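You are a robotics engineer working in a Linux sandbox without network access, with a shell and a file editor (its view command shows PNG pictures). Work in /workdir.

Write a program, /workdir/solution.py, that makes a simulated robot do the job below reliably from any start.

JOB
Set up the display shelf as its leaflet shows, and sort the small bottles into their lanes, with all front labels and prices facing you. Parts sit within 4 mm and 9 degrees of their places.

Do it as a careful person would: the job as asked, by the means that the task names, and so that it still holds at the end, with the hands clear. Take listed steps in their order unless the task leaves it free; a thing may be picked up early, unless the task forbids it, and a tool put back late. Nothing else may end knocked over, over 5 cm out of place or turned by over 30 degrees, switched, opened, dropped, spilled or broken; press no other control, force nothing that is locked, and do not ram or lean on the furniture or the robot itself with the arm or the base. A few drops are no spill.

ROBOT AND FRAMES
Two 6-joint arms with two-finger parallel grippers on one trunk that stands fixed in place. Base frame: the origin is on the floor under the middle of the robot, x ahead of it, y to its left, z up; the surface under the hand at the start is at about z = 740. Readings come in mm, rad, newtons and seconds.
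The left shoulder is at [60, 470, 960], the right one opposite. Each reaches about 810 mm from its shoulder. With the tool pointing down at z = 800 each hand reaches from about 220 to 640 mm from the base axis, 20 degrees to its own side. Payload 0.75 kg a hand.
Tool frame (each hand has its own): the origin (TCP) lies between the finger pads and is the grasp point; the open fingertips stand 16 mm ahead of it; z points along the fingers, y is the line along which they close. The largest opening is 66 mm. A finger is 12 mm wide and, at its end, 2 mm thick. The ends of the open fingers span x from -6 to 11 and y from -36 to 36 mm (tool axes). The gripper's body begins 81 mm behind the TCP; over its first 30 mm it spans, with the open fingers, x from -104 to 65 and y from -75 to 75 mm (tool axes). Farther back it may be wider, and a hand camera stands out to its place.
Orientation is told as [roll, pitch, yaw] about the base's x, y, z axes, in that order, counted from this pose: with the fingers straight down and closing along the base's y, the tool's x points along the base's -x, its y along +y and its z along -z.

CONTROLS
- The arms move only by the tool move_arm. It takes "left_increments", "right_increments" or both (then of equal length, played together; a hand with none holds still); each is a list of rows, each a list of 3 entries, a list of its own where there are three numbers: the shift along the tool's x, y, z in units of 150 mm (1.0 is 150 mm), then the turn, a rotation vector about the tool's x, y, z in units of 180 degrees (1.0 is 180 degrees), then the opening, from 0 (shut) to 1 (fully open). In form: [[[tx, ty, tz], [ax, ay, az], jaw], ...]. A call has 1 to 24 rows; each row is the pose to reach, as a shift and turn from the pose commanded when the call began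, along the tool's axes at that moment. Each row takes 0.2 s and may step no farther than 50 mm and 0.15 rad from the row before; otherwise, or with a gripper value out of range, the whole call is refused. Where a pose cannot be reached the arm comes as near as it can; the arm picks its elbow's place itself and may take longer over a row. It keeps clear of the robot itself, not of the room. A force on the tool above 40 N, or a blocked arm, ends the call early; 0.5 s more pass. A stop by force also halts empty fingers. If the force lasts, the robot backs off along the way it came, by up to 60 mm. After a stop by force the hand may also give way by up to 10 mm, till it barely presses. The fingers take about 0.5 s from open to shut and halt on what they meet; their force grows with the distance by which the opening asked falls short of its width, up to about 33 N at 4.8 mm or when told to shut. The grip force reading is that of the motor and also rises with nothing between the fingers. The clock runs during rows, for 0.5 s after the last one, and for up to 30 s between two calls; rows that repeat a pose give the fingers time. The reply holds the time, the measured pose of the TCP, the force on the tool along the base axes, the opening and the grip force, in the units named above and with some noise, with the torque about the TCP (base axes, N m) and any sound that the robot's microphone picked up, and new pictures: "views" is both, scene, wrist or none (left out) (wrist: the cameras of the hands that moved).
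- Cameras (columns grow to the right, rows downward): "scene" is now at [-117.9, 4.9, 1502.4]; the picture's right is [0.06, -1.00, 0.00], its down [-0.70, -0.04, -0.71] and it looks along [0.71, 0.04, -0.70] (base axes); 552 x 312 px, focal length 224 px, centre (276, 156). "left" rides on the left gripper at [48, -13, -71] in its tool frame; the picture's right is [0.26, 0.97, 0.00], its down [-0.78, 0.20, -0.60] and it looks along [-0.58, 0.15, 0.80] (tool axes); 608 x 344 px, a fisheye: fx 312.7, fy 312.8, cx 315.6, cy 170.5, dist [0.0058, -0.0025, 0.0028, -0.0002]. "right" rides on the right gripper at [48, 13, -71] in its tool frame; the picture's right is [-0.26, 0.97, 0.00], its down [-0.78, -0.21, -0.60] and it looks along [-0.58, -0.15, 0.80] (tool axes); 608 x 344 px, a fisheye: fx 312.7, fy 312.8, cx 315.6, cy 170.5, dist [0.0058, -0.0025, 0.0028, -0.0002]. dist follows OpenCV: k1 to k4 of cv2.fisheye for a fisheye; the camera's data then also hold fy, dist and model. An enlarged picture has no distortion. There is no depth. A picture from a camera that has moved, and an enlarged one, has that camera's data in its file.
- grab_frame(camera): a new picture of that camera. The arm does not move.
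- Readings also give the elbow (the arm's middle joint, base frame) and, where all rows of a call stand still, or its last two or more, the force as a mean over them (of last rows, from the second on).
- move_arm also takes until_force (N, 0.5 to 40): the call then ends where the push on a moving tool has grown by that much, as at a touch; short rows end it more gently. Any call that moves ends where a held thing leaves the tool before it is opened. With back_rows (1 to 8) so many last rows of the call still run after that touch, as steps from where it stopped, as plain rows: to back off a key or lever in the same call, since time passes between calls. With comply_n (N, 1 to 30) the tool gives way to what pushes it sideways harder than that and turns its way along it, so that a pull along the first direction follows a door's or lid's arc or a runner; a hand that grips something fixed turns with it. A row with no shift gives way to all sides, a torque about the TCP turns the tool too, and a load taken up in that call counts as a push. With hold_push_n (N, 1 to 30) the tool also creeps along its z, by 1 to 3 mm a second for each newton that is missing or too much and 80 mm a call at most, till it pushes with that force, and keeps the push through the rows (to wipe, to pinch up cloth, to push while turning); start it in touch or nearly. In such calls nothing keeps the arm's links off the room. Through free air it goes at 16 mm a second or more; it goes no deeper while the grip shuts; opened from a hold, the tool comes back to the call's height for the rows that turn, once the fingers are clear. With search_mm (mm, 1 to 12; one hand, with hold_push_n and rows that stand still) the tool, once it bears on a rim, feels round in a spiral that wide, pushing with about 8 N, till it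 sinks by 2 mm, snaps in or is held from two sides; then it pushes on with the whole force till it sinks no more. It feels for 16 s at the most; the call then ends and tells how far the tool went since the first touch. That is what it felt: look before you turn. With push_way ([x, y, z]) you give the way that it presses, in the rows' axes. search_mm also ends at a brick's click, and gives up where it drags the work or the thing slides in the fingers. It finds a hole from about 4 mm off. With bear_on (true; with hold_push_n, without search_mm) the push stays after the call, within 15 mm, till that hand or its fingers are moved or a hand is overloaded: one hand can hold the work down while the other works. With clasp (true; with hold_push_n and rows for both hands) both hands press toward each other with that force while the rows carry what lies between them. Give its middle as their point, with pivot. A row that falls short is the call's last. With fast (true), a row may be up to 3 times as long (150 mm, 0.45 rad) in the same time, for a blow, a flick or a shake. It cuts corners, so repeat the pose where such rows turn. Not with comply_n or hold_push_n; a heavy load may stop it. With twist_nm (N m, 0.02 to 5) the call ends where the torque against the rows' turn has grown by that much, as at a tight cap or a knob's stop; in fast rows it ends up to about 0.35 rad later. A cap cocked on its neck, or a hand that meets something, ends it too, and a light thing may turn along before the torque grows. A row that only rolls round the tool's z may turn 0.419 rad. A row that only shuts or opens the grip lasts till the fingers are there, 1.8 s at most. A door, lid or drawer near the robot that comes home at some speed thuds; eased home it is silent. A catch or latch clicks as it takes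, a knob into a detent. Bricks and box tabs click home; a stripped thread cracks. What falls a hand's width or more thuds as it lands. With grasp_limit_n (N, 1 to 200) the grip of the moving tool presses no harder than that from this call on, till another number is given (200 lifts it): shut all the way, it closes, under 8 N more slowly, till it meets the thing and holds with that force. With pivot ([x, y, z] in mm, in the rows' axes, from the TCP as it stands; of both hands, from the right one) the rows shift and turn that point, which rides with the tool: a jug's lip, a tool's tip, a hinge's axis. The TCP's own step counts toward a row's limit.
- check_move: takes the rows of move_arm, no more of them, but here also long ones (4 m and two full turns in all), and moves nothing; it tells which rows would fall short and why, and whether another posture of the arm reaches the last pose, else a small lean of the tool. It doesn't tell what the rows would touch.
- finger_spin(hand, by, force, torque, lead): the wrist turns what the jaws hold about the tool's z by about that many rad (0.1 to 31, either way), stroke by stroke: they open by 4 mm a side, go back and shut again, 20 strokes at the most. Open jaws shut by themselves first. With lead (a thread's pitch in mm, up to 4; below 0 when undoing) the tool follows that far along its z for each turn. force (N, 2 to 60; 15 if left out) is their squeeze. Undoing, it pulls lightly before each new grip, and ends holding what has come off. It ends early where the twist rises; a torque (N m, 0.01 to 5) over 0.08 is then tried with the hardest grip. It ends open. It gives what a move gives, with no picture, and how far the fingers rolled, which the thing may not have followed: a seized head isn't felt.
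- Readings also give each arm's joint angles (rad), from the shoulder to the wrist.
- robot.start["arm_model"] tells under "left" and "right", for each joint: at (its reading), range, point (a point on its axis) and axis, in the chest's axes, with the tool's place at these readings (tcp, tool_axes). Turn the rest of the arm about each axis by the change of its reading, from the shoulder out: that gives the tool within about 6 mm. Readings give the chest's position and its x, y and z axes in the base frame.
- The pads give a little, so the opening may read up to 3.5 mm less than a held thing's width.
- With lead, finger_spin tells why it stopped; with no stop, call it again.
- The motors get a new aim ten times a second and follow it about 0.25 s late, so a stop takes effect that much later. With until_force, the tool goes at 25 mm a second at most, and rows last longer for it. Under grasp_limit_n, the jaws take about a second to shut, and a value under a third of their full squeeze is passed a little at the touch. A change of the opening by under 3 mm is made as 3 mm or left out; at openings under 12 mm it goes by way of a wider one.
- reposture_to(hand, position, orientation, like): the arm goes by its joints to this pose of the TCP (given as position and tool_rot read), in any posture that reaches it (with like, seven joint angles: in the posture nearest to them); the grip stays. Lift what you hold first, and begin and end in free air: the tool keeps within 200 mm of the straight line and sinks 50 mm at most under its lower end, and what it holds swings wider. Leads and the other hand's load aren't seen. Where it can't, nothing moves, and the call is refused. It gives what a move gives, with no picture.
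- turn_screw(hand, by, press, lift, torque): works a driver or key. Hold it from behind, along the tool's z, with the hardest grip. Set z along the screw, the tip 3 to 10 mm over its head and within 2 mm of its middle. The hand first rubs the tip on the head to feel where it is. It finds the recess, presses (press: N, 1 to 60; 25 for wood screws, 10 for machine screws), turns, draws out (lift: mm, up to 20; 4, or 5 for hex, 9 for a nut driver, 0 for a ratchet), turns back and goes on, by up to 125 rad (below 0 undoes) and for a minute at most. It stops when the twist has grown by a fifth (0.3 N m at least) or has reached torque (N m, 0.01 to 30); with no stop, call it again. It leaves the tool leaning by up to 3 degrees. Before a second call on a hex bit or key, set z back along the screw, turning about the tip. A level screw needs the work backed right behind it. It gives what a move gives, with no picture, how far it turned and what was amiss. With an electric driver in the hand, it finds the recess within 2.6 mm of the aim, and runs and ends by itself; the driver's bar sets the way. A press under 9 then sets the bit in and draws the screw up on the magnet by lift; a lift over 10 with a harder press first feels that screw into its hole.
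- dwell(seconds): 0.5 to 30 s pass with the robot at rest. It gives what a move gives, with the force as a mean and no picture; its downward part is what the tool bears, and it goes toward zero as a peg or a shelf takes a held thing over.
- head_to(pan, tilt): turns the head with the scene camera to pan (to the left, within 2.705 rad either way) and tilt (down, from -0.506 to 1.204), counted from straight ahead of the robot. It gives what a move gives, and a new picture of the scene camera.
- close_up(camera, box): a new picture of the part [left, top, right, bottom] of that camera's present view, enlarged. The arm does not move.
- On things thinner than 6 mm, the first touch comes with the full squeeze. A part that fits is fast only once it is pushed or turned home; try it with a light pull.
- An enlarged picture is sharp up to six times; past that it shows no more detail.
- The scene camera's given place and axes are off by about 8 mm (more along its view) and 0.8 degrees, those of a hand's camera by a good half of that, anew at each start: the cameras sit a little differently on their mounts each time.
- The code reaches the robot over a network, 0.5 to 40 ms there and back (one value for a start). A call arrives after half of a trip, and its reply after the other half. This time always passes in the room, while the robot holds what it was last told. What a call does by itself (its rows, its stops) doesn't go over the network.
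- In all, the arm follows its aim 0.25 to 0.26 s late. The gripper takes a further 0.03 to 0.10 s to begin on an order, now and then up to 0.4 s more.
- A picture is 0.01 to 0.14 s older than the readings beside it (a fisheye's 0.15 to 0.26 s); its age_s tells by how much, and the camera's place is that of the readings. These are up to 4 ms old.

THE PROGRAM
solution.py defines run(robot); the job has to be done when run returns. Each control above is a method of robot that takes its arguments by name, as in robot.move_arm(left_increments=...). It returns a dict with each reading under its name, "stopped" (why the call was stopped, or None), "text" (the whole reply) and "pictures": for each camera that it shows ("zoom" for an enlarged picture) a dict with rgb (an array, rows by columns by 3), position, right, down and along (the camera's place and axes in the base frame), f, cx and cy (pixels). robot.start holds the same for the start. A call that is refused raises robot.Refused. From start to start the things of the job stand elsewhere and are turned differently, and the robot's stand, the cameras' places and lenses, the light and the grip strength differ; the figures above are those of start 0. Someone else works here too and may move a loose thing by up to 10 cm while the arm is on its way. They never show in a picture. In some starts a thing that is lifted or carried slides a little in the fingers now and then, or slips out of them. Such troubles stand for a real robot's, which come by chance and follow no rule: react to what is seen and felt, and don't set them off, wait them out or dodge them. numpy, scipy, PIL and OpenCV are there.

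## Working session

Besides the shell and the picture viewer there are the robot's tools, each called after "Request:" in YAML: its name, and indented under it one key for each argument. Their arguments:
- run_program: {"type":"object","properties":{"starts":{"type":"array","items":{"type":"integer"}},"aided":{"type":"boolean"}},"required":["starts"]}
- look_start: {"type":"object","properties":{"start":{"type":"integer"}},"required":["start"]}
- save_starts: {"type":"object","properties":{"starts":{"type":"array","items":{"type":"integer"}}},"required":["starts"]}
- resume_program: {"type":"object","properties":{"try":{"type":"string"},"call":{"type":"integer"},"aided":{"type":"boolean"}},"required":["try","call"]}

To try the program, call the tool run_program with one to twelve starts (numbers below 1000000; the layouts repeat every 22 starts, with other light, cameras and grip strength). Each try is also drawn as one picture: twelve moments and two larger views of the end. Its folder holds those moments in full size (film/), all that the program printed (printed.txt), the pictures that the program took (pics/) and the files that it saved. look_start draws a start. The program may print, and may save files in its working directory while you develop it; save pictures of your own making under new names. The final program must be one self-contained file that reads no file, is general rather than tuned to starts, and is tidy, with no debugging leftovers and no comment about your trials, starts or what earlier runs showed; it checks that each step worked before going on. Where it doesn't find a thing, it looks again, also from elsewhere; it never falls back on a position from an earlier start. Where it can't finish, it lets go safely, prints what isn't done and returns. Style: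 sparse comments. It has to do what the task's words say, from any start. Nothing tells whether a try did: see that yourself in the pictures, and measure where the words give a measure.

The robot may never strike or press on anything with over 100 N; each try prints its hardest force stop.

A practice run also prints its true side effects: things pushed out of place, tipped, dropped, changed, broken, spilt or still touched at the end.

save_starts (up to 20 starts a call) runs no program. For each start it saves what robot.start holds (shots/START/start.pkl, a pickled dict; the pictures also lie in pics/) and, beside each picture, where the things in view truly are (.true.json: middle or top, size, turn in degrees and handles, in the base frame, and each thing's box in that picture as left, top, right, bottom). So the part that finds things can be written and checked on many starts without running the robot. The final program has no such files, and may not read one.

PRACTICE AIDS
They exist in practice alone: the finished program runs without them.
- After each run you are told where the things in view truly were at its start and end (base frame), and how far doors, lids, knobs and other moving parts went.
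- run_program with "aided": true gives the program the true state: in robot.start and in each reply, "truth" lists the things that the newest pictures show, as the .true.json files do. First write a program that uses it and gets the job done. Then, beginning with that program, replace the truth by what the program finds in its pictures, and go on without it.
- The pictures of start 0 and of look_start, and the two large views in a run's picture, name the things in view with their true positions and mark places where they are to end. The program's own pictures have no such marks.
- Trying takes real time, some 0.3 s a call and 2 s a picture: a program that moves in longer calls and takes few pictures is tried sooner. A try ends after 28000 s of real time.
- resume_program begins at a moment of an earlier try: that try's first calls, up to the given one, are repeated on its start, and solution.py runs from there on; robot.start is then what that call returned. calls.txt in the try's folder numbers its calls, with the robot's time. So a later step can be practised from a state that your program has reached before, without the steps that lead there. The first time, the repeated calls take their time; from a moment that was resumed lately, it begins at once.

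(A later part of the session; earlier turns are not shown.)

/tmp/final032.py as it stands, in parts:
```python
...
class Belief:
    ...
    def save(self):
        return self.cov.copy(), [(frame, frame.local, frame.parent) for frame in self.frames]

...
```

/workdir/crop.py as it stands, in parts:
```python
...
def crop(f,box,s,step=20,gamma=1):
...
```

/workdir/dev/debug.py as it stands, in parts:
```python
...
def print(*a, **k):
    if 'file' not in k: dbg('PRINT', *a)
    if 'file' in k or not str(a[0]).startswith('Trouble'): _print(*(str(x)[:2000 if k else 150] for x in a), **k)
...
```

Request:
run_program:
  starts: [266,276,279,282,286,267]

```text
start 266: the program ran to its end; ended at 1195 s after 1008 calls; force stops 0; side effects: none; picture: runs/038_start266/film.png
truly, at the start (base frame, mm): lane divider middle [338.0, 462.0, 775.0], turned -89.0 degrees; lane divider middle [372.0, 462.0, 775.0], turned -89.0 degrees; lane divider middle [406.0, 463.0, 775.0], turned -89.0 degrees; front guard middle [637.0, 179.0, 768.0], turned -89.0 degrees; toilet cleaner ticket middle [383.0, -162.0, 771.0], turned -66.0 degrees; bathroom cleaner ticket middle [300.0, -95.0, 771.0], turned -66.0 degrees; bleach ticket middle [339.0, -182.0, 771.0], turned -66.0 degrees; floor cleaner ticket middle [343.0, -75.0, 771.0], turned -66.0 degrees; small bleach bottle middle [539.0, 603.0, 837.0], turned 43.0 degrees; small toilet cleaner bottle middle [529.0, 517.0, 829.0], turned -89.0 degrees; small floor cleaner bottle middle [518.0, 428.0, 829.0], turned 75.0 degrees; small bathroom cleaner bottle middle [617.0, 593.0, 829.0], turned -111.0 degrees; small toilet cleaner bottle middle [606.0, 505.0, 829.0], turned 98.0 degrees; small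 bleach bottle middle [596.0, 419.0, 837.0], turned -167.0 degrees; small bathroom cleaner bottle middle [546.0, -84.0, 829.0], turned 102.0 degrees; small floor cleaner bottle middle [554.0, -172.0, 829.0], turned -94.0 degrees
truly, at the end (base frame, mm): lane divider middle [496.0, 243.0, 783.0], turned 0.0 degrees; lane divider middle [496.0, 165.0, 783.0], turned 0.0 degrees; lane divider middle [496.0, 87.0, 783.0], turned 180.0 degrees; front guard middle [408.0, 165.0, 776.0], turned -90.0 degrees; toilet cleaner ticket middle [383.0, 282.0, 779.0], turned -90.0 degrees; bathroom cleaner ticket middle [383.0, 203.0, 779.0], turned -90.0 degrees; bleach ticket middle [383.0, 126.0, 779.0], turned -90.0 degrees; floor cleaner ticket middle [383.0, 48.0, 779.0], turned -90.0 degrees; small bleach bottle middle [494.0, 126.0, 849.0], turned -90.0 degrees; small toilet cleaner bottle middle [542.0, 283.0, 841.0], turned -86.0 degrees; small floor cleaner bottle middle [495.0, 48.0, 842.0], turned -90.0 degrees; small bathroom cleaner bottle middle [543.0, 203.0, 841.0], turned -92.0 degrees; small toilet cleaner bottle middle [493.0, 280.0, 841.0], turned -89.0 degrees; small bleach bottle middle [543.0, 126.0, 849.0], turned -90.0 degrees; small bathroom cleaner bottle middle [494.0, 203.0, 841.0], turned -91.0 degrees; small floor cleaner bottle middle [543.0, 49.0, 842.0], turned -89.0 degrees
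The display is set up.

start 276: the program ran to its end; ended at 1393 s after 1186 calls; force stops 0; side effects: none; picture: runs/038_start276/film.png
truly, at the start (base frame, mm): lane divider middle [393.0, 374.0, 775.0], turned -90.0 degrees; lane divider middle [427.0, 374.0, 775.0], turned -90.0 degrees; lane divider middle [461.0, 374.0, 775.0], turned -90.0 degrees; front guard middle [682.0, 81.0, 768.0], turned -89.0 degrees; toilet cleaner ticket middle [385.0, -265.0, 771.0], turned -74.0 degrees; bathroom cleaner ticket middle [312.0, -186.0, 771.0], turned -74.0 degrees; bleach ticket middle [338.0, -278.0, 771.0], turned -74.0 degrees; floor cleaner ticket middle [359.0, -173.0, 771.0], turned -74.0 degrees; small bleach bottle middle [570.0, 502.0, 837.0], turned 58.0 degrees; small toilet cleaner bottle middle [583.0, 416.0, 829.0], turned -74.0 degrees; small floor cleaner bottle middle [596.0, 327.0, 829.0], turned 90.0 degrees; small bathroom cleaner bottle middle [648.0, 513.0, 829.0], turned -96.0 degrees; small toilet cleaner bottle middle [661.0, 425.0, 829.0], turned 113.0 degrees; small bleach bottle middle [673.0, 339.0, 837.0], turned -152.0 degrees; small bathroom cleaner bottle middle [585.0, -172.0, 829.0], turned 94.0 degrees; small floor cleaner bottle middle [582.0, -260.0, 829.0], turned -102.0 degrees
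truly, at the end (base frame, mm): lane divider middle [546.0, 143.0, 783.0], turned -180.0 degrees; lane divider middle [545.0, 65.0, 783.0], turned 0.0 degrees; lane divider middle [546.0, -13.0, 783.0], turned 0.0 degrees; front guard middle [458.0, 65.0, 776.0], turned -90.0 degrees; toilet cleaner ticket middle [433.0, 182.0, 779.0], turned -90.0 degrees; bathroom cleaner ticket middle [433.0, 104.0, 779.0], turned -90.0 degrees; bleach ticket middle [433.0, 26.0, 779.0], turned -90.0 degrees; floor cleaner ticket middle [433.0, -52.0, 779.0], turned -90.0 degrees; small bleach bottle middle [594.0, 24.0, 849.0], turned -90.0 degrees; small toilet cleaner bottle middle [592.0, 182.0, 841.0], turned -88.0 degrees; small floor cleaner bottle middle [496.0, -51.0, 842.0], turned -88.0 degrees; small bathroom cleaner bottle middle [594.0, 102.0, 841.0], turned -90.0 degrees; small toilet cleaner bottle middle [498.0, 181.0, 841.0], turned -89.0 degrees; small bleach bottle middle [498.0, 25.0, 849.0], turned -90.0 degrees; small bathroom cleaner bottle middle [498.0, 104.0, 841.0], turned -90.0 degrees; small floor cleaner bottle middle [594.0, -52.0, 842.0], turned -90.0 degrees
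The display is set up.

start 279: the program ran to its end; ended at 1385 s after 1205 calls; force stops 0; side effects: none; picture: runs/038_start279/film.png
truly, at the start (base frame, mm): lane divider middle [379.0, 423.0, 775.0], turned -71.0 degrees; lane divider middle [411.0, 434.0, 775.0], turned -71.0 degrees; lane divider middle [443.0, 445.0, 775.0], turned -71.0 degrees; front guard middle [688.0, 143.0, 768.0], turned -85.0 degrees; toilet cleaner ticket middle [431.0, -232.0, 771.0], turned -99.0 degrees; bathroom cleaner ticket middle [399.0, -130.0, 771.0], turned -99.0 degrees; bleach ticket middle [384.0, -224.0, 771.0], turned -99.0 degrees; floor cleaner ticket middle [446.0, -137.0, 771.0], turned -99.0 degrees; small bleach bottle middle [579.0, 558.0, 837.0], turned 51.0 degrees; small toilet cleaner bottle middle [580.0, 471.0, 829.0], turned -81.0 degrees; small floor cleaner bottle middle [581.0, 382.0, 829.0], turned 83.0 degrees; small bathroom cleaner bottle middle [657.0, 559.0, 829.0], turned -103.0 degrees; small toilet cleaner bottle middle [659.0, 469.0, 829.0], turned 106.0 degrees; small bleach bottle middle [659.0, 383.0, 837.0], turned -159.0 degrees; small bathroom cleaner bottle middle [568.0, -123.0, 829.0], turned 96.0 degrees; small floor cleaner bottle middle [568.0, -210.0, 829.0], turned -100.0 degrees
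truly, at the end (base frame, mm): lane divider middle [546.0, 193.0, 783.0], turned 180.0 degrees; lane divider middle [546.0, 115.0, 783.0], turned 0.0 degrees; lane divider middle [546.0, 37.0, 783.0], turned 0.0 degrees; front guard middle [458.0, 115.0, 776.0], turned -90.0 degrees; toilet cleaner ticket middle [433.0, 232.0, 779.0], turned -90.0 degrees; bathroom cleaner ticket middle [433.0, 154.0, 779.0], turned -90.0 degrees; bleach ticket middle [433.0, 77.0, 779.0], turned -90.0 degrees; floor cleaner ticket middle [433.0, -1.0, 779.0], turned -90.0 degrees; small bleach bottle middle [592.0, 75.0, 849.0], turned -89.0 degrees; small toilet cleaner bottle middle [592.0, 232.0, 841.0], turned -88.0 degrees; small floor cleaner bottle middle [497.0, -3.0, 842.0], turned -90.0 degrees; small bathroom cleaner bottle middle [591.0, 154.0, 841.0], turned -91.0 degrees; small toilet cleaner bottle middle [544.0, 232.0, 841.0], turned -89.0 degrees; small bleach bottle middle [545.0, 77.0, 849.0], turned -90.0 degrees; small bathroom cleaner bottle middle [546.0, 153.0, 841.0], turned -91.0 degrees; small floor cleaner bottle middle [594.0, -2.0, 842.0], turned -89.0 degrees
Trouble: the right arm stopped: stopped in row 7 (right hand): the held thing left the tool; the commanded pose is now the measured one.
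Trouble: the right arm stopped: stopped in row 5 (right hand): the held thing left the tool; the commanded pose is now the measured one.
Trouble: the left arm stopped: stopped in row 8 (left hand): the held thing left the tool; the commanded pose is now the measured one.
The display is set up.

start 282: the program ran to its end; ended at 1397 s after 1192 calls; force stops 0; side effects: none; picture: runs/038_start282/film.png
truly, at the start (base frame, mm): lane divider middle [405.0, 449.0, 775.0], turned -116.0 degrees; lane divider middle [436.0, 435.0, 775.0], turned -116.0 degrees; lane divider middle [466.0, 420.0, 775.0], turned -116.0 degrees; front guard middle [692.0, 133.0, 768.0], turned -87.0 degrees; toilet cleaner ticket middle [457.0, -238.0, 771.0], turned -79.0 degrees; bathroom cleaner ticket middle [392.0, -153.0, 771.0], turned -79.0 degrees; bleach ticket middle [410.0, -247.0, 771.0], turned -79.0 degrees; floor cleaner ticket middle [439.0, -144.0, 771.0], turned -79.0 degrees; small bleach bottle middle [605.0, 563.0, 837.0], turned 50.0 degrees; small toilet cleaner bottle middle [604.0, 477.0, 829.0], turned -82.0 degrees; small floor cleaner bottle middle [604.0, 387.0, 829.0], turned 82.0 degrees; small bathroom cleaner bottle middle [683.0, 563.0, 829.0], turned -104.0 degrees; small toilet cleaner bottle middle [683.0, 474.0, 829.0], turned 105.0 degrees; small bleach bottle middle [682.0, 387.0, 837.0], turned -160.0 degrees; small bathroom cleaner bottle middle [579.0, -134.0, 829.0], turned 101.0 degrees; small floor cleaner bottle middle [587.0, -221.0, 829.0], turned -95.0 degrees
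truly, at the end (base frame, mm): lane divider middle [545.0, 193.0, 783.0], turned 0.0 degrees; lane divider middle [544.0, 37.0, 783.0], turned 0.0 degrees; lane divider middle [546.0, 115.0, 783.0], turned 0.0 degrees; front guard middle [458.0, 115.0, 776.0], turned -90.0 degrees; toilet cleaner ticket middle [433.0, 232.0, 779.0], turned -90.0 degrees; bathroom cleaner ticket middle [433.0, 153.0, 779.0], turned -90.0 degrees; bleach ticket middle [433.0, 76.0, 779.0], turned -90.0 degrees; floor cleaner ticket middle [433.0, -2.0, 779.0], turned -90.0 degrees; small bleach bottle middle [591.0, 75.0, 849.0], turned -89.0 degrees; small toilet cleaner bottle middle [592.0, 232.0, 841.0], turned -88.0 degrees; small floor cleaner bottle middle [498.0, -2.0, 842.0], turned -90.0 degrees; small bathroom cleaner bottle middle [591.0, 154.0, 841.0], turned -89.0 degrees; small toilet cleaner bottle middle [497.0, 231.0, 841.0], turned -87.0 degrees; small bleach bottle middle [545.0, 77.0, 849.0], turned -90.0 degrees; small bathroom cleaner bottle middle [546.0, 155.0, 841.0], turned -90.0 degrees; small floor cleaner bottle middle [594.0, -2.0, 842.0], turned -89.0 degrees
Trouble: the left arm stopped: stopped in row 8 (left hand): the held thing left the tool; the commanded pose is now the measured one.
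The display is set up.

start 286: the program ran to its end; ended at 1462 s after 1224 calls; force stops 0; side effects: none; picture: runs/038_start286/film.png
truly, at the start (base frame, mm): lane divider middle [298.0, 275.0, 775.0], turned -107.0 degrees; lane divider middle [330.0, 265.0, 775.0], turned -107.0 degrees; lane divider middle [363.0, 255.0, 775.0], turned -107.0 degrees; front guard middle [679.0, 76.0, 768.0], turned -88.0 degrees; toilet cleaner ticket middle [436.0, -294.0, 771.0], turned -96.0 degrees; bathroom cleaner ticket middle [399.0, -193.0, 771.0], turned -96.0 degrees; bleach ticket middle [389.0, -288.0, 771.0], turned -96.0 degrees; floor cleaner ticket middle [447.0, -198.0, 771.0], turned -96.0 degrees; small bleach bottle middle [573.0, 516.0, 837.0], turned 53.0 degrees; small toilet cleaner bottle middle [578.0, 429.0, 829.0], turned -79.0 degrees; small floor cleaner bottle middle [582.0, 340.0, 829.0], turned 85.0 degrees; small bathroom cleaner bottle middle [651.0, 520.0, 829.0], turned -101.0 degrees; small toilet cleaner bottle middle [656.0, 431.0, 829.0], turned 108.0 degrees; small bleach bottle middle [660.0, 344.0, 837.0], turned -157.0 degrees; small bathroom cleaner bottle middle [567.0, -182.0, 829.0], turned 95.0 degrees; small floor cleaner bottle middle [565.0, -270.0, 829.0], turned -101.0 degrees
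truly, at the end (base frame, mm): lane divider middle [545.0, 143.0, 783.0], turned -180.0 degrees; lane divider middle [546.0, 65.0, 783.0], turned -180.0 degrees; lane divider middle [546.0, -13.0, 783.0], turned 0.0 degrees; front guard middle [458.0, 65.0, 776.0], turned -90.0 degrees; toilet cleaner ticket middle [433.0, 181.0, 779.0], turned -90.0 degrees; bathroom cleaner ticket middle [433.0, 103.0, 779.0], turned -90.0 degrees; bleach ticket middle [433.0, 27.0, 779.0], turned -90.0 degrees; floor cleaner ticket middle [434.0, -52.0, 779.0], turned -90.0 degrees; small bleach bottle middle [594.0, 24.0, 849.0], turned -92.0 degrees; small toilet cleaner bottle middle [593.0, 181.0, 841.0], turned -87.0 degrees; small floor cleaner bottle middle [497.0, -51.0, 842.0], turned -89.0 degrees; small bathroom cleaner bottle middle [594.0, 102.0, 841.0], turned -90.0 degrees; small toilet cleaner bottle middle [544.0, 182.0, 841.0], turned -88.0 degrees; small bleach bottle middle [545.0, 27.0, 849.0], turned -93.0 degrees; small bathroom cleaner bottle middle [498.0, 104.0, 841.0], turned -90.0 degrees; small floor cleaner bottle middle [594.0, -52.0, 842.0], turned -89.0 degrees
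Trouble: the right arm stopped: stopped in row 8 (right hand): the held thing left the tool; the commanded pose is now the measured one.
The display is set up.

start 267: the program ran to its end; ended at 1159 s after 980 calls; force stops 0; side effects: none; picture: runs/038_start267/film.png
truly, at the start (base frame, mm): lane divider middle [336.0, 259.0, 775.0], turned -92.0 degrees; lane divider middle [370.0, 258.0, 775.0], turned -92.0 degrees; lane divider middle [404.0, 256.0, 775.0], turned -92.0 degrees; front guard middle [637.0, -8.0, 768.0], turned -93.0 degrees; toilet cleaner ticket middle [349.0, -389.0, 771.0], turned -105.0 degrees; bathroom cleaner ticket middle [328.0, -284.0, 771.0], turned -105.0 degrees; bleach ticket middle [303.0, -377.0, 771.0], turned -105.0 degrees; floor cleaner ticket middle [374.0, -297.0, 771.0], turned -105.0 degrees; small bleach bottle middle [520.0, 421.0, 837.0], turned 53.0 degrees; small toilet cleaner bottle middle [523.0, 335.0, 829.0], turned -79.0 degrees; small floor cleaner bottle middle [527.0, 245.0, 829.0], turned 85.0 degrees; small bathroom cleaner bottle middle [598.0, 425.0, 829.0], turned -101.0 degrees; small toilet cleaner bottle middle [602.0, 336.0, 829.0], turned 108.0 degrees; small bleach bottle middle [605.0, 249.0, 837.0], turned -157.0 degrees; small bathroom cleaner bottle middle [532.0, -282.0, 829.0], turned 96.0 degrees; small floor cleaner bottle middle [532.0, -370.0, 829.0], turned -100.0 degrees
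truly, at the end (base frame, mm): lane divider middle [495.0, -113.0, 783.0], turned 180.0 degrees; lane divider middle [496.0, 43.0, 783.0], turned 180.0 degrees; lane divider middle [496.0, -35.0, 783.0], turned 0.0 degrees; front guard middle [408.0, -35.0, 776.0], turned -90.0 degrees; toilet cleaner ticket middle [383.0, 82.0, 779.0], turned -90.0 degrees; bathroom cleaner ticket middle [383.0, 5.0, 779.0], turned -90.0 degrees; bleach ticket middle [383.0, -74.0, 779.0], turned -90.0 degrees; floor cleaner ticket middle [383.0, -151.0, 779.0], turned -90.0 degrees; small bleach bottle middle [495.0, -76.0, 849.0], turned -90.0 degrees; small toilet cleaner bottle middle [541.0, 81.0, 841.0], turned -88.0 degrees; small floor cleaner bottle middle [446.0, -150.0, 842.0], turned -89.0 degrees; small bathroom cleaner bottle middle [496.0, 3.0, 841.0], turned -90.0 degrees; small toilet cleaner bottle middle [494.0, 82.0, 841.0], turned -91.0 degrees; small bleach bottle middle [448.0, -73.0, 849.0], turned -92.0 degrees; small bathroom cleaner bottle middle [446.0, 2.0, 841.0], turned -90.0 degrees; small floor cleaner bottle middle [542.0, -152.0, 842.0], turned -89.0 degrees
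The display is set up.
```

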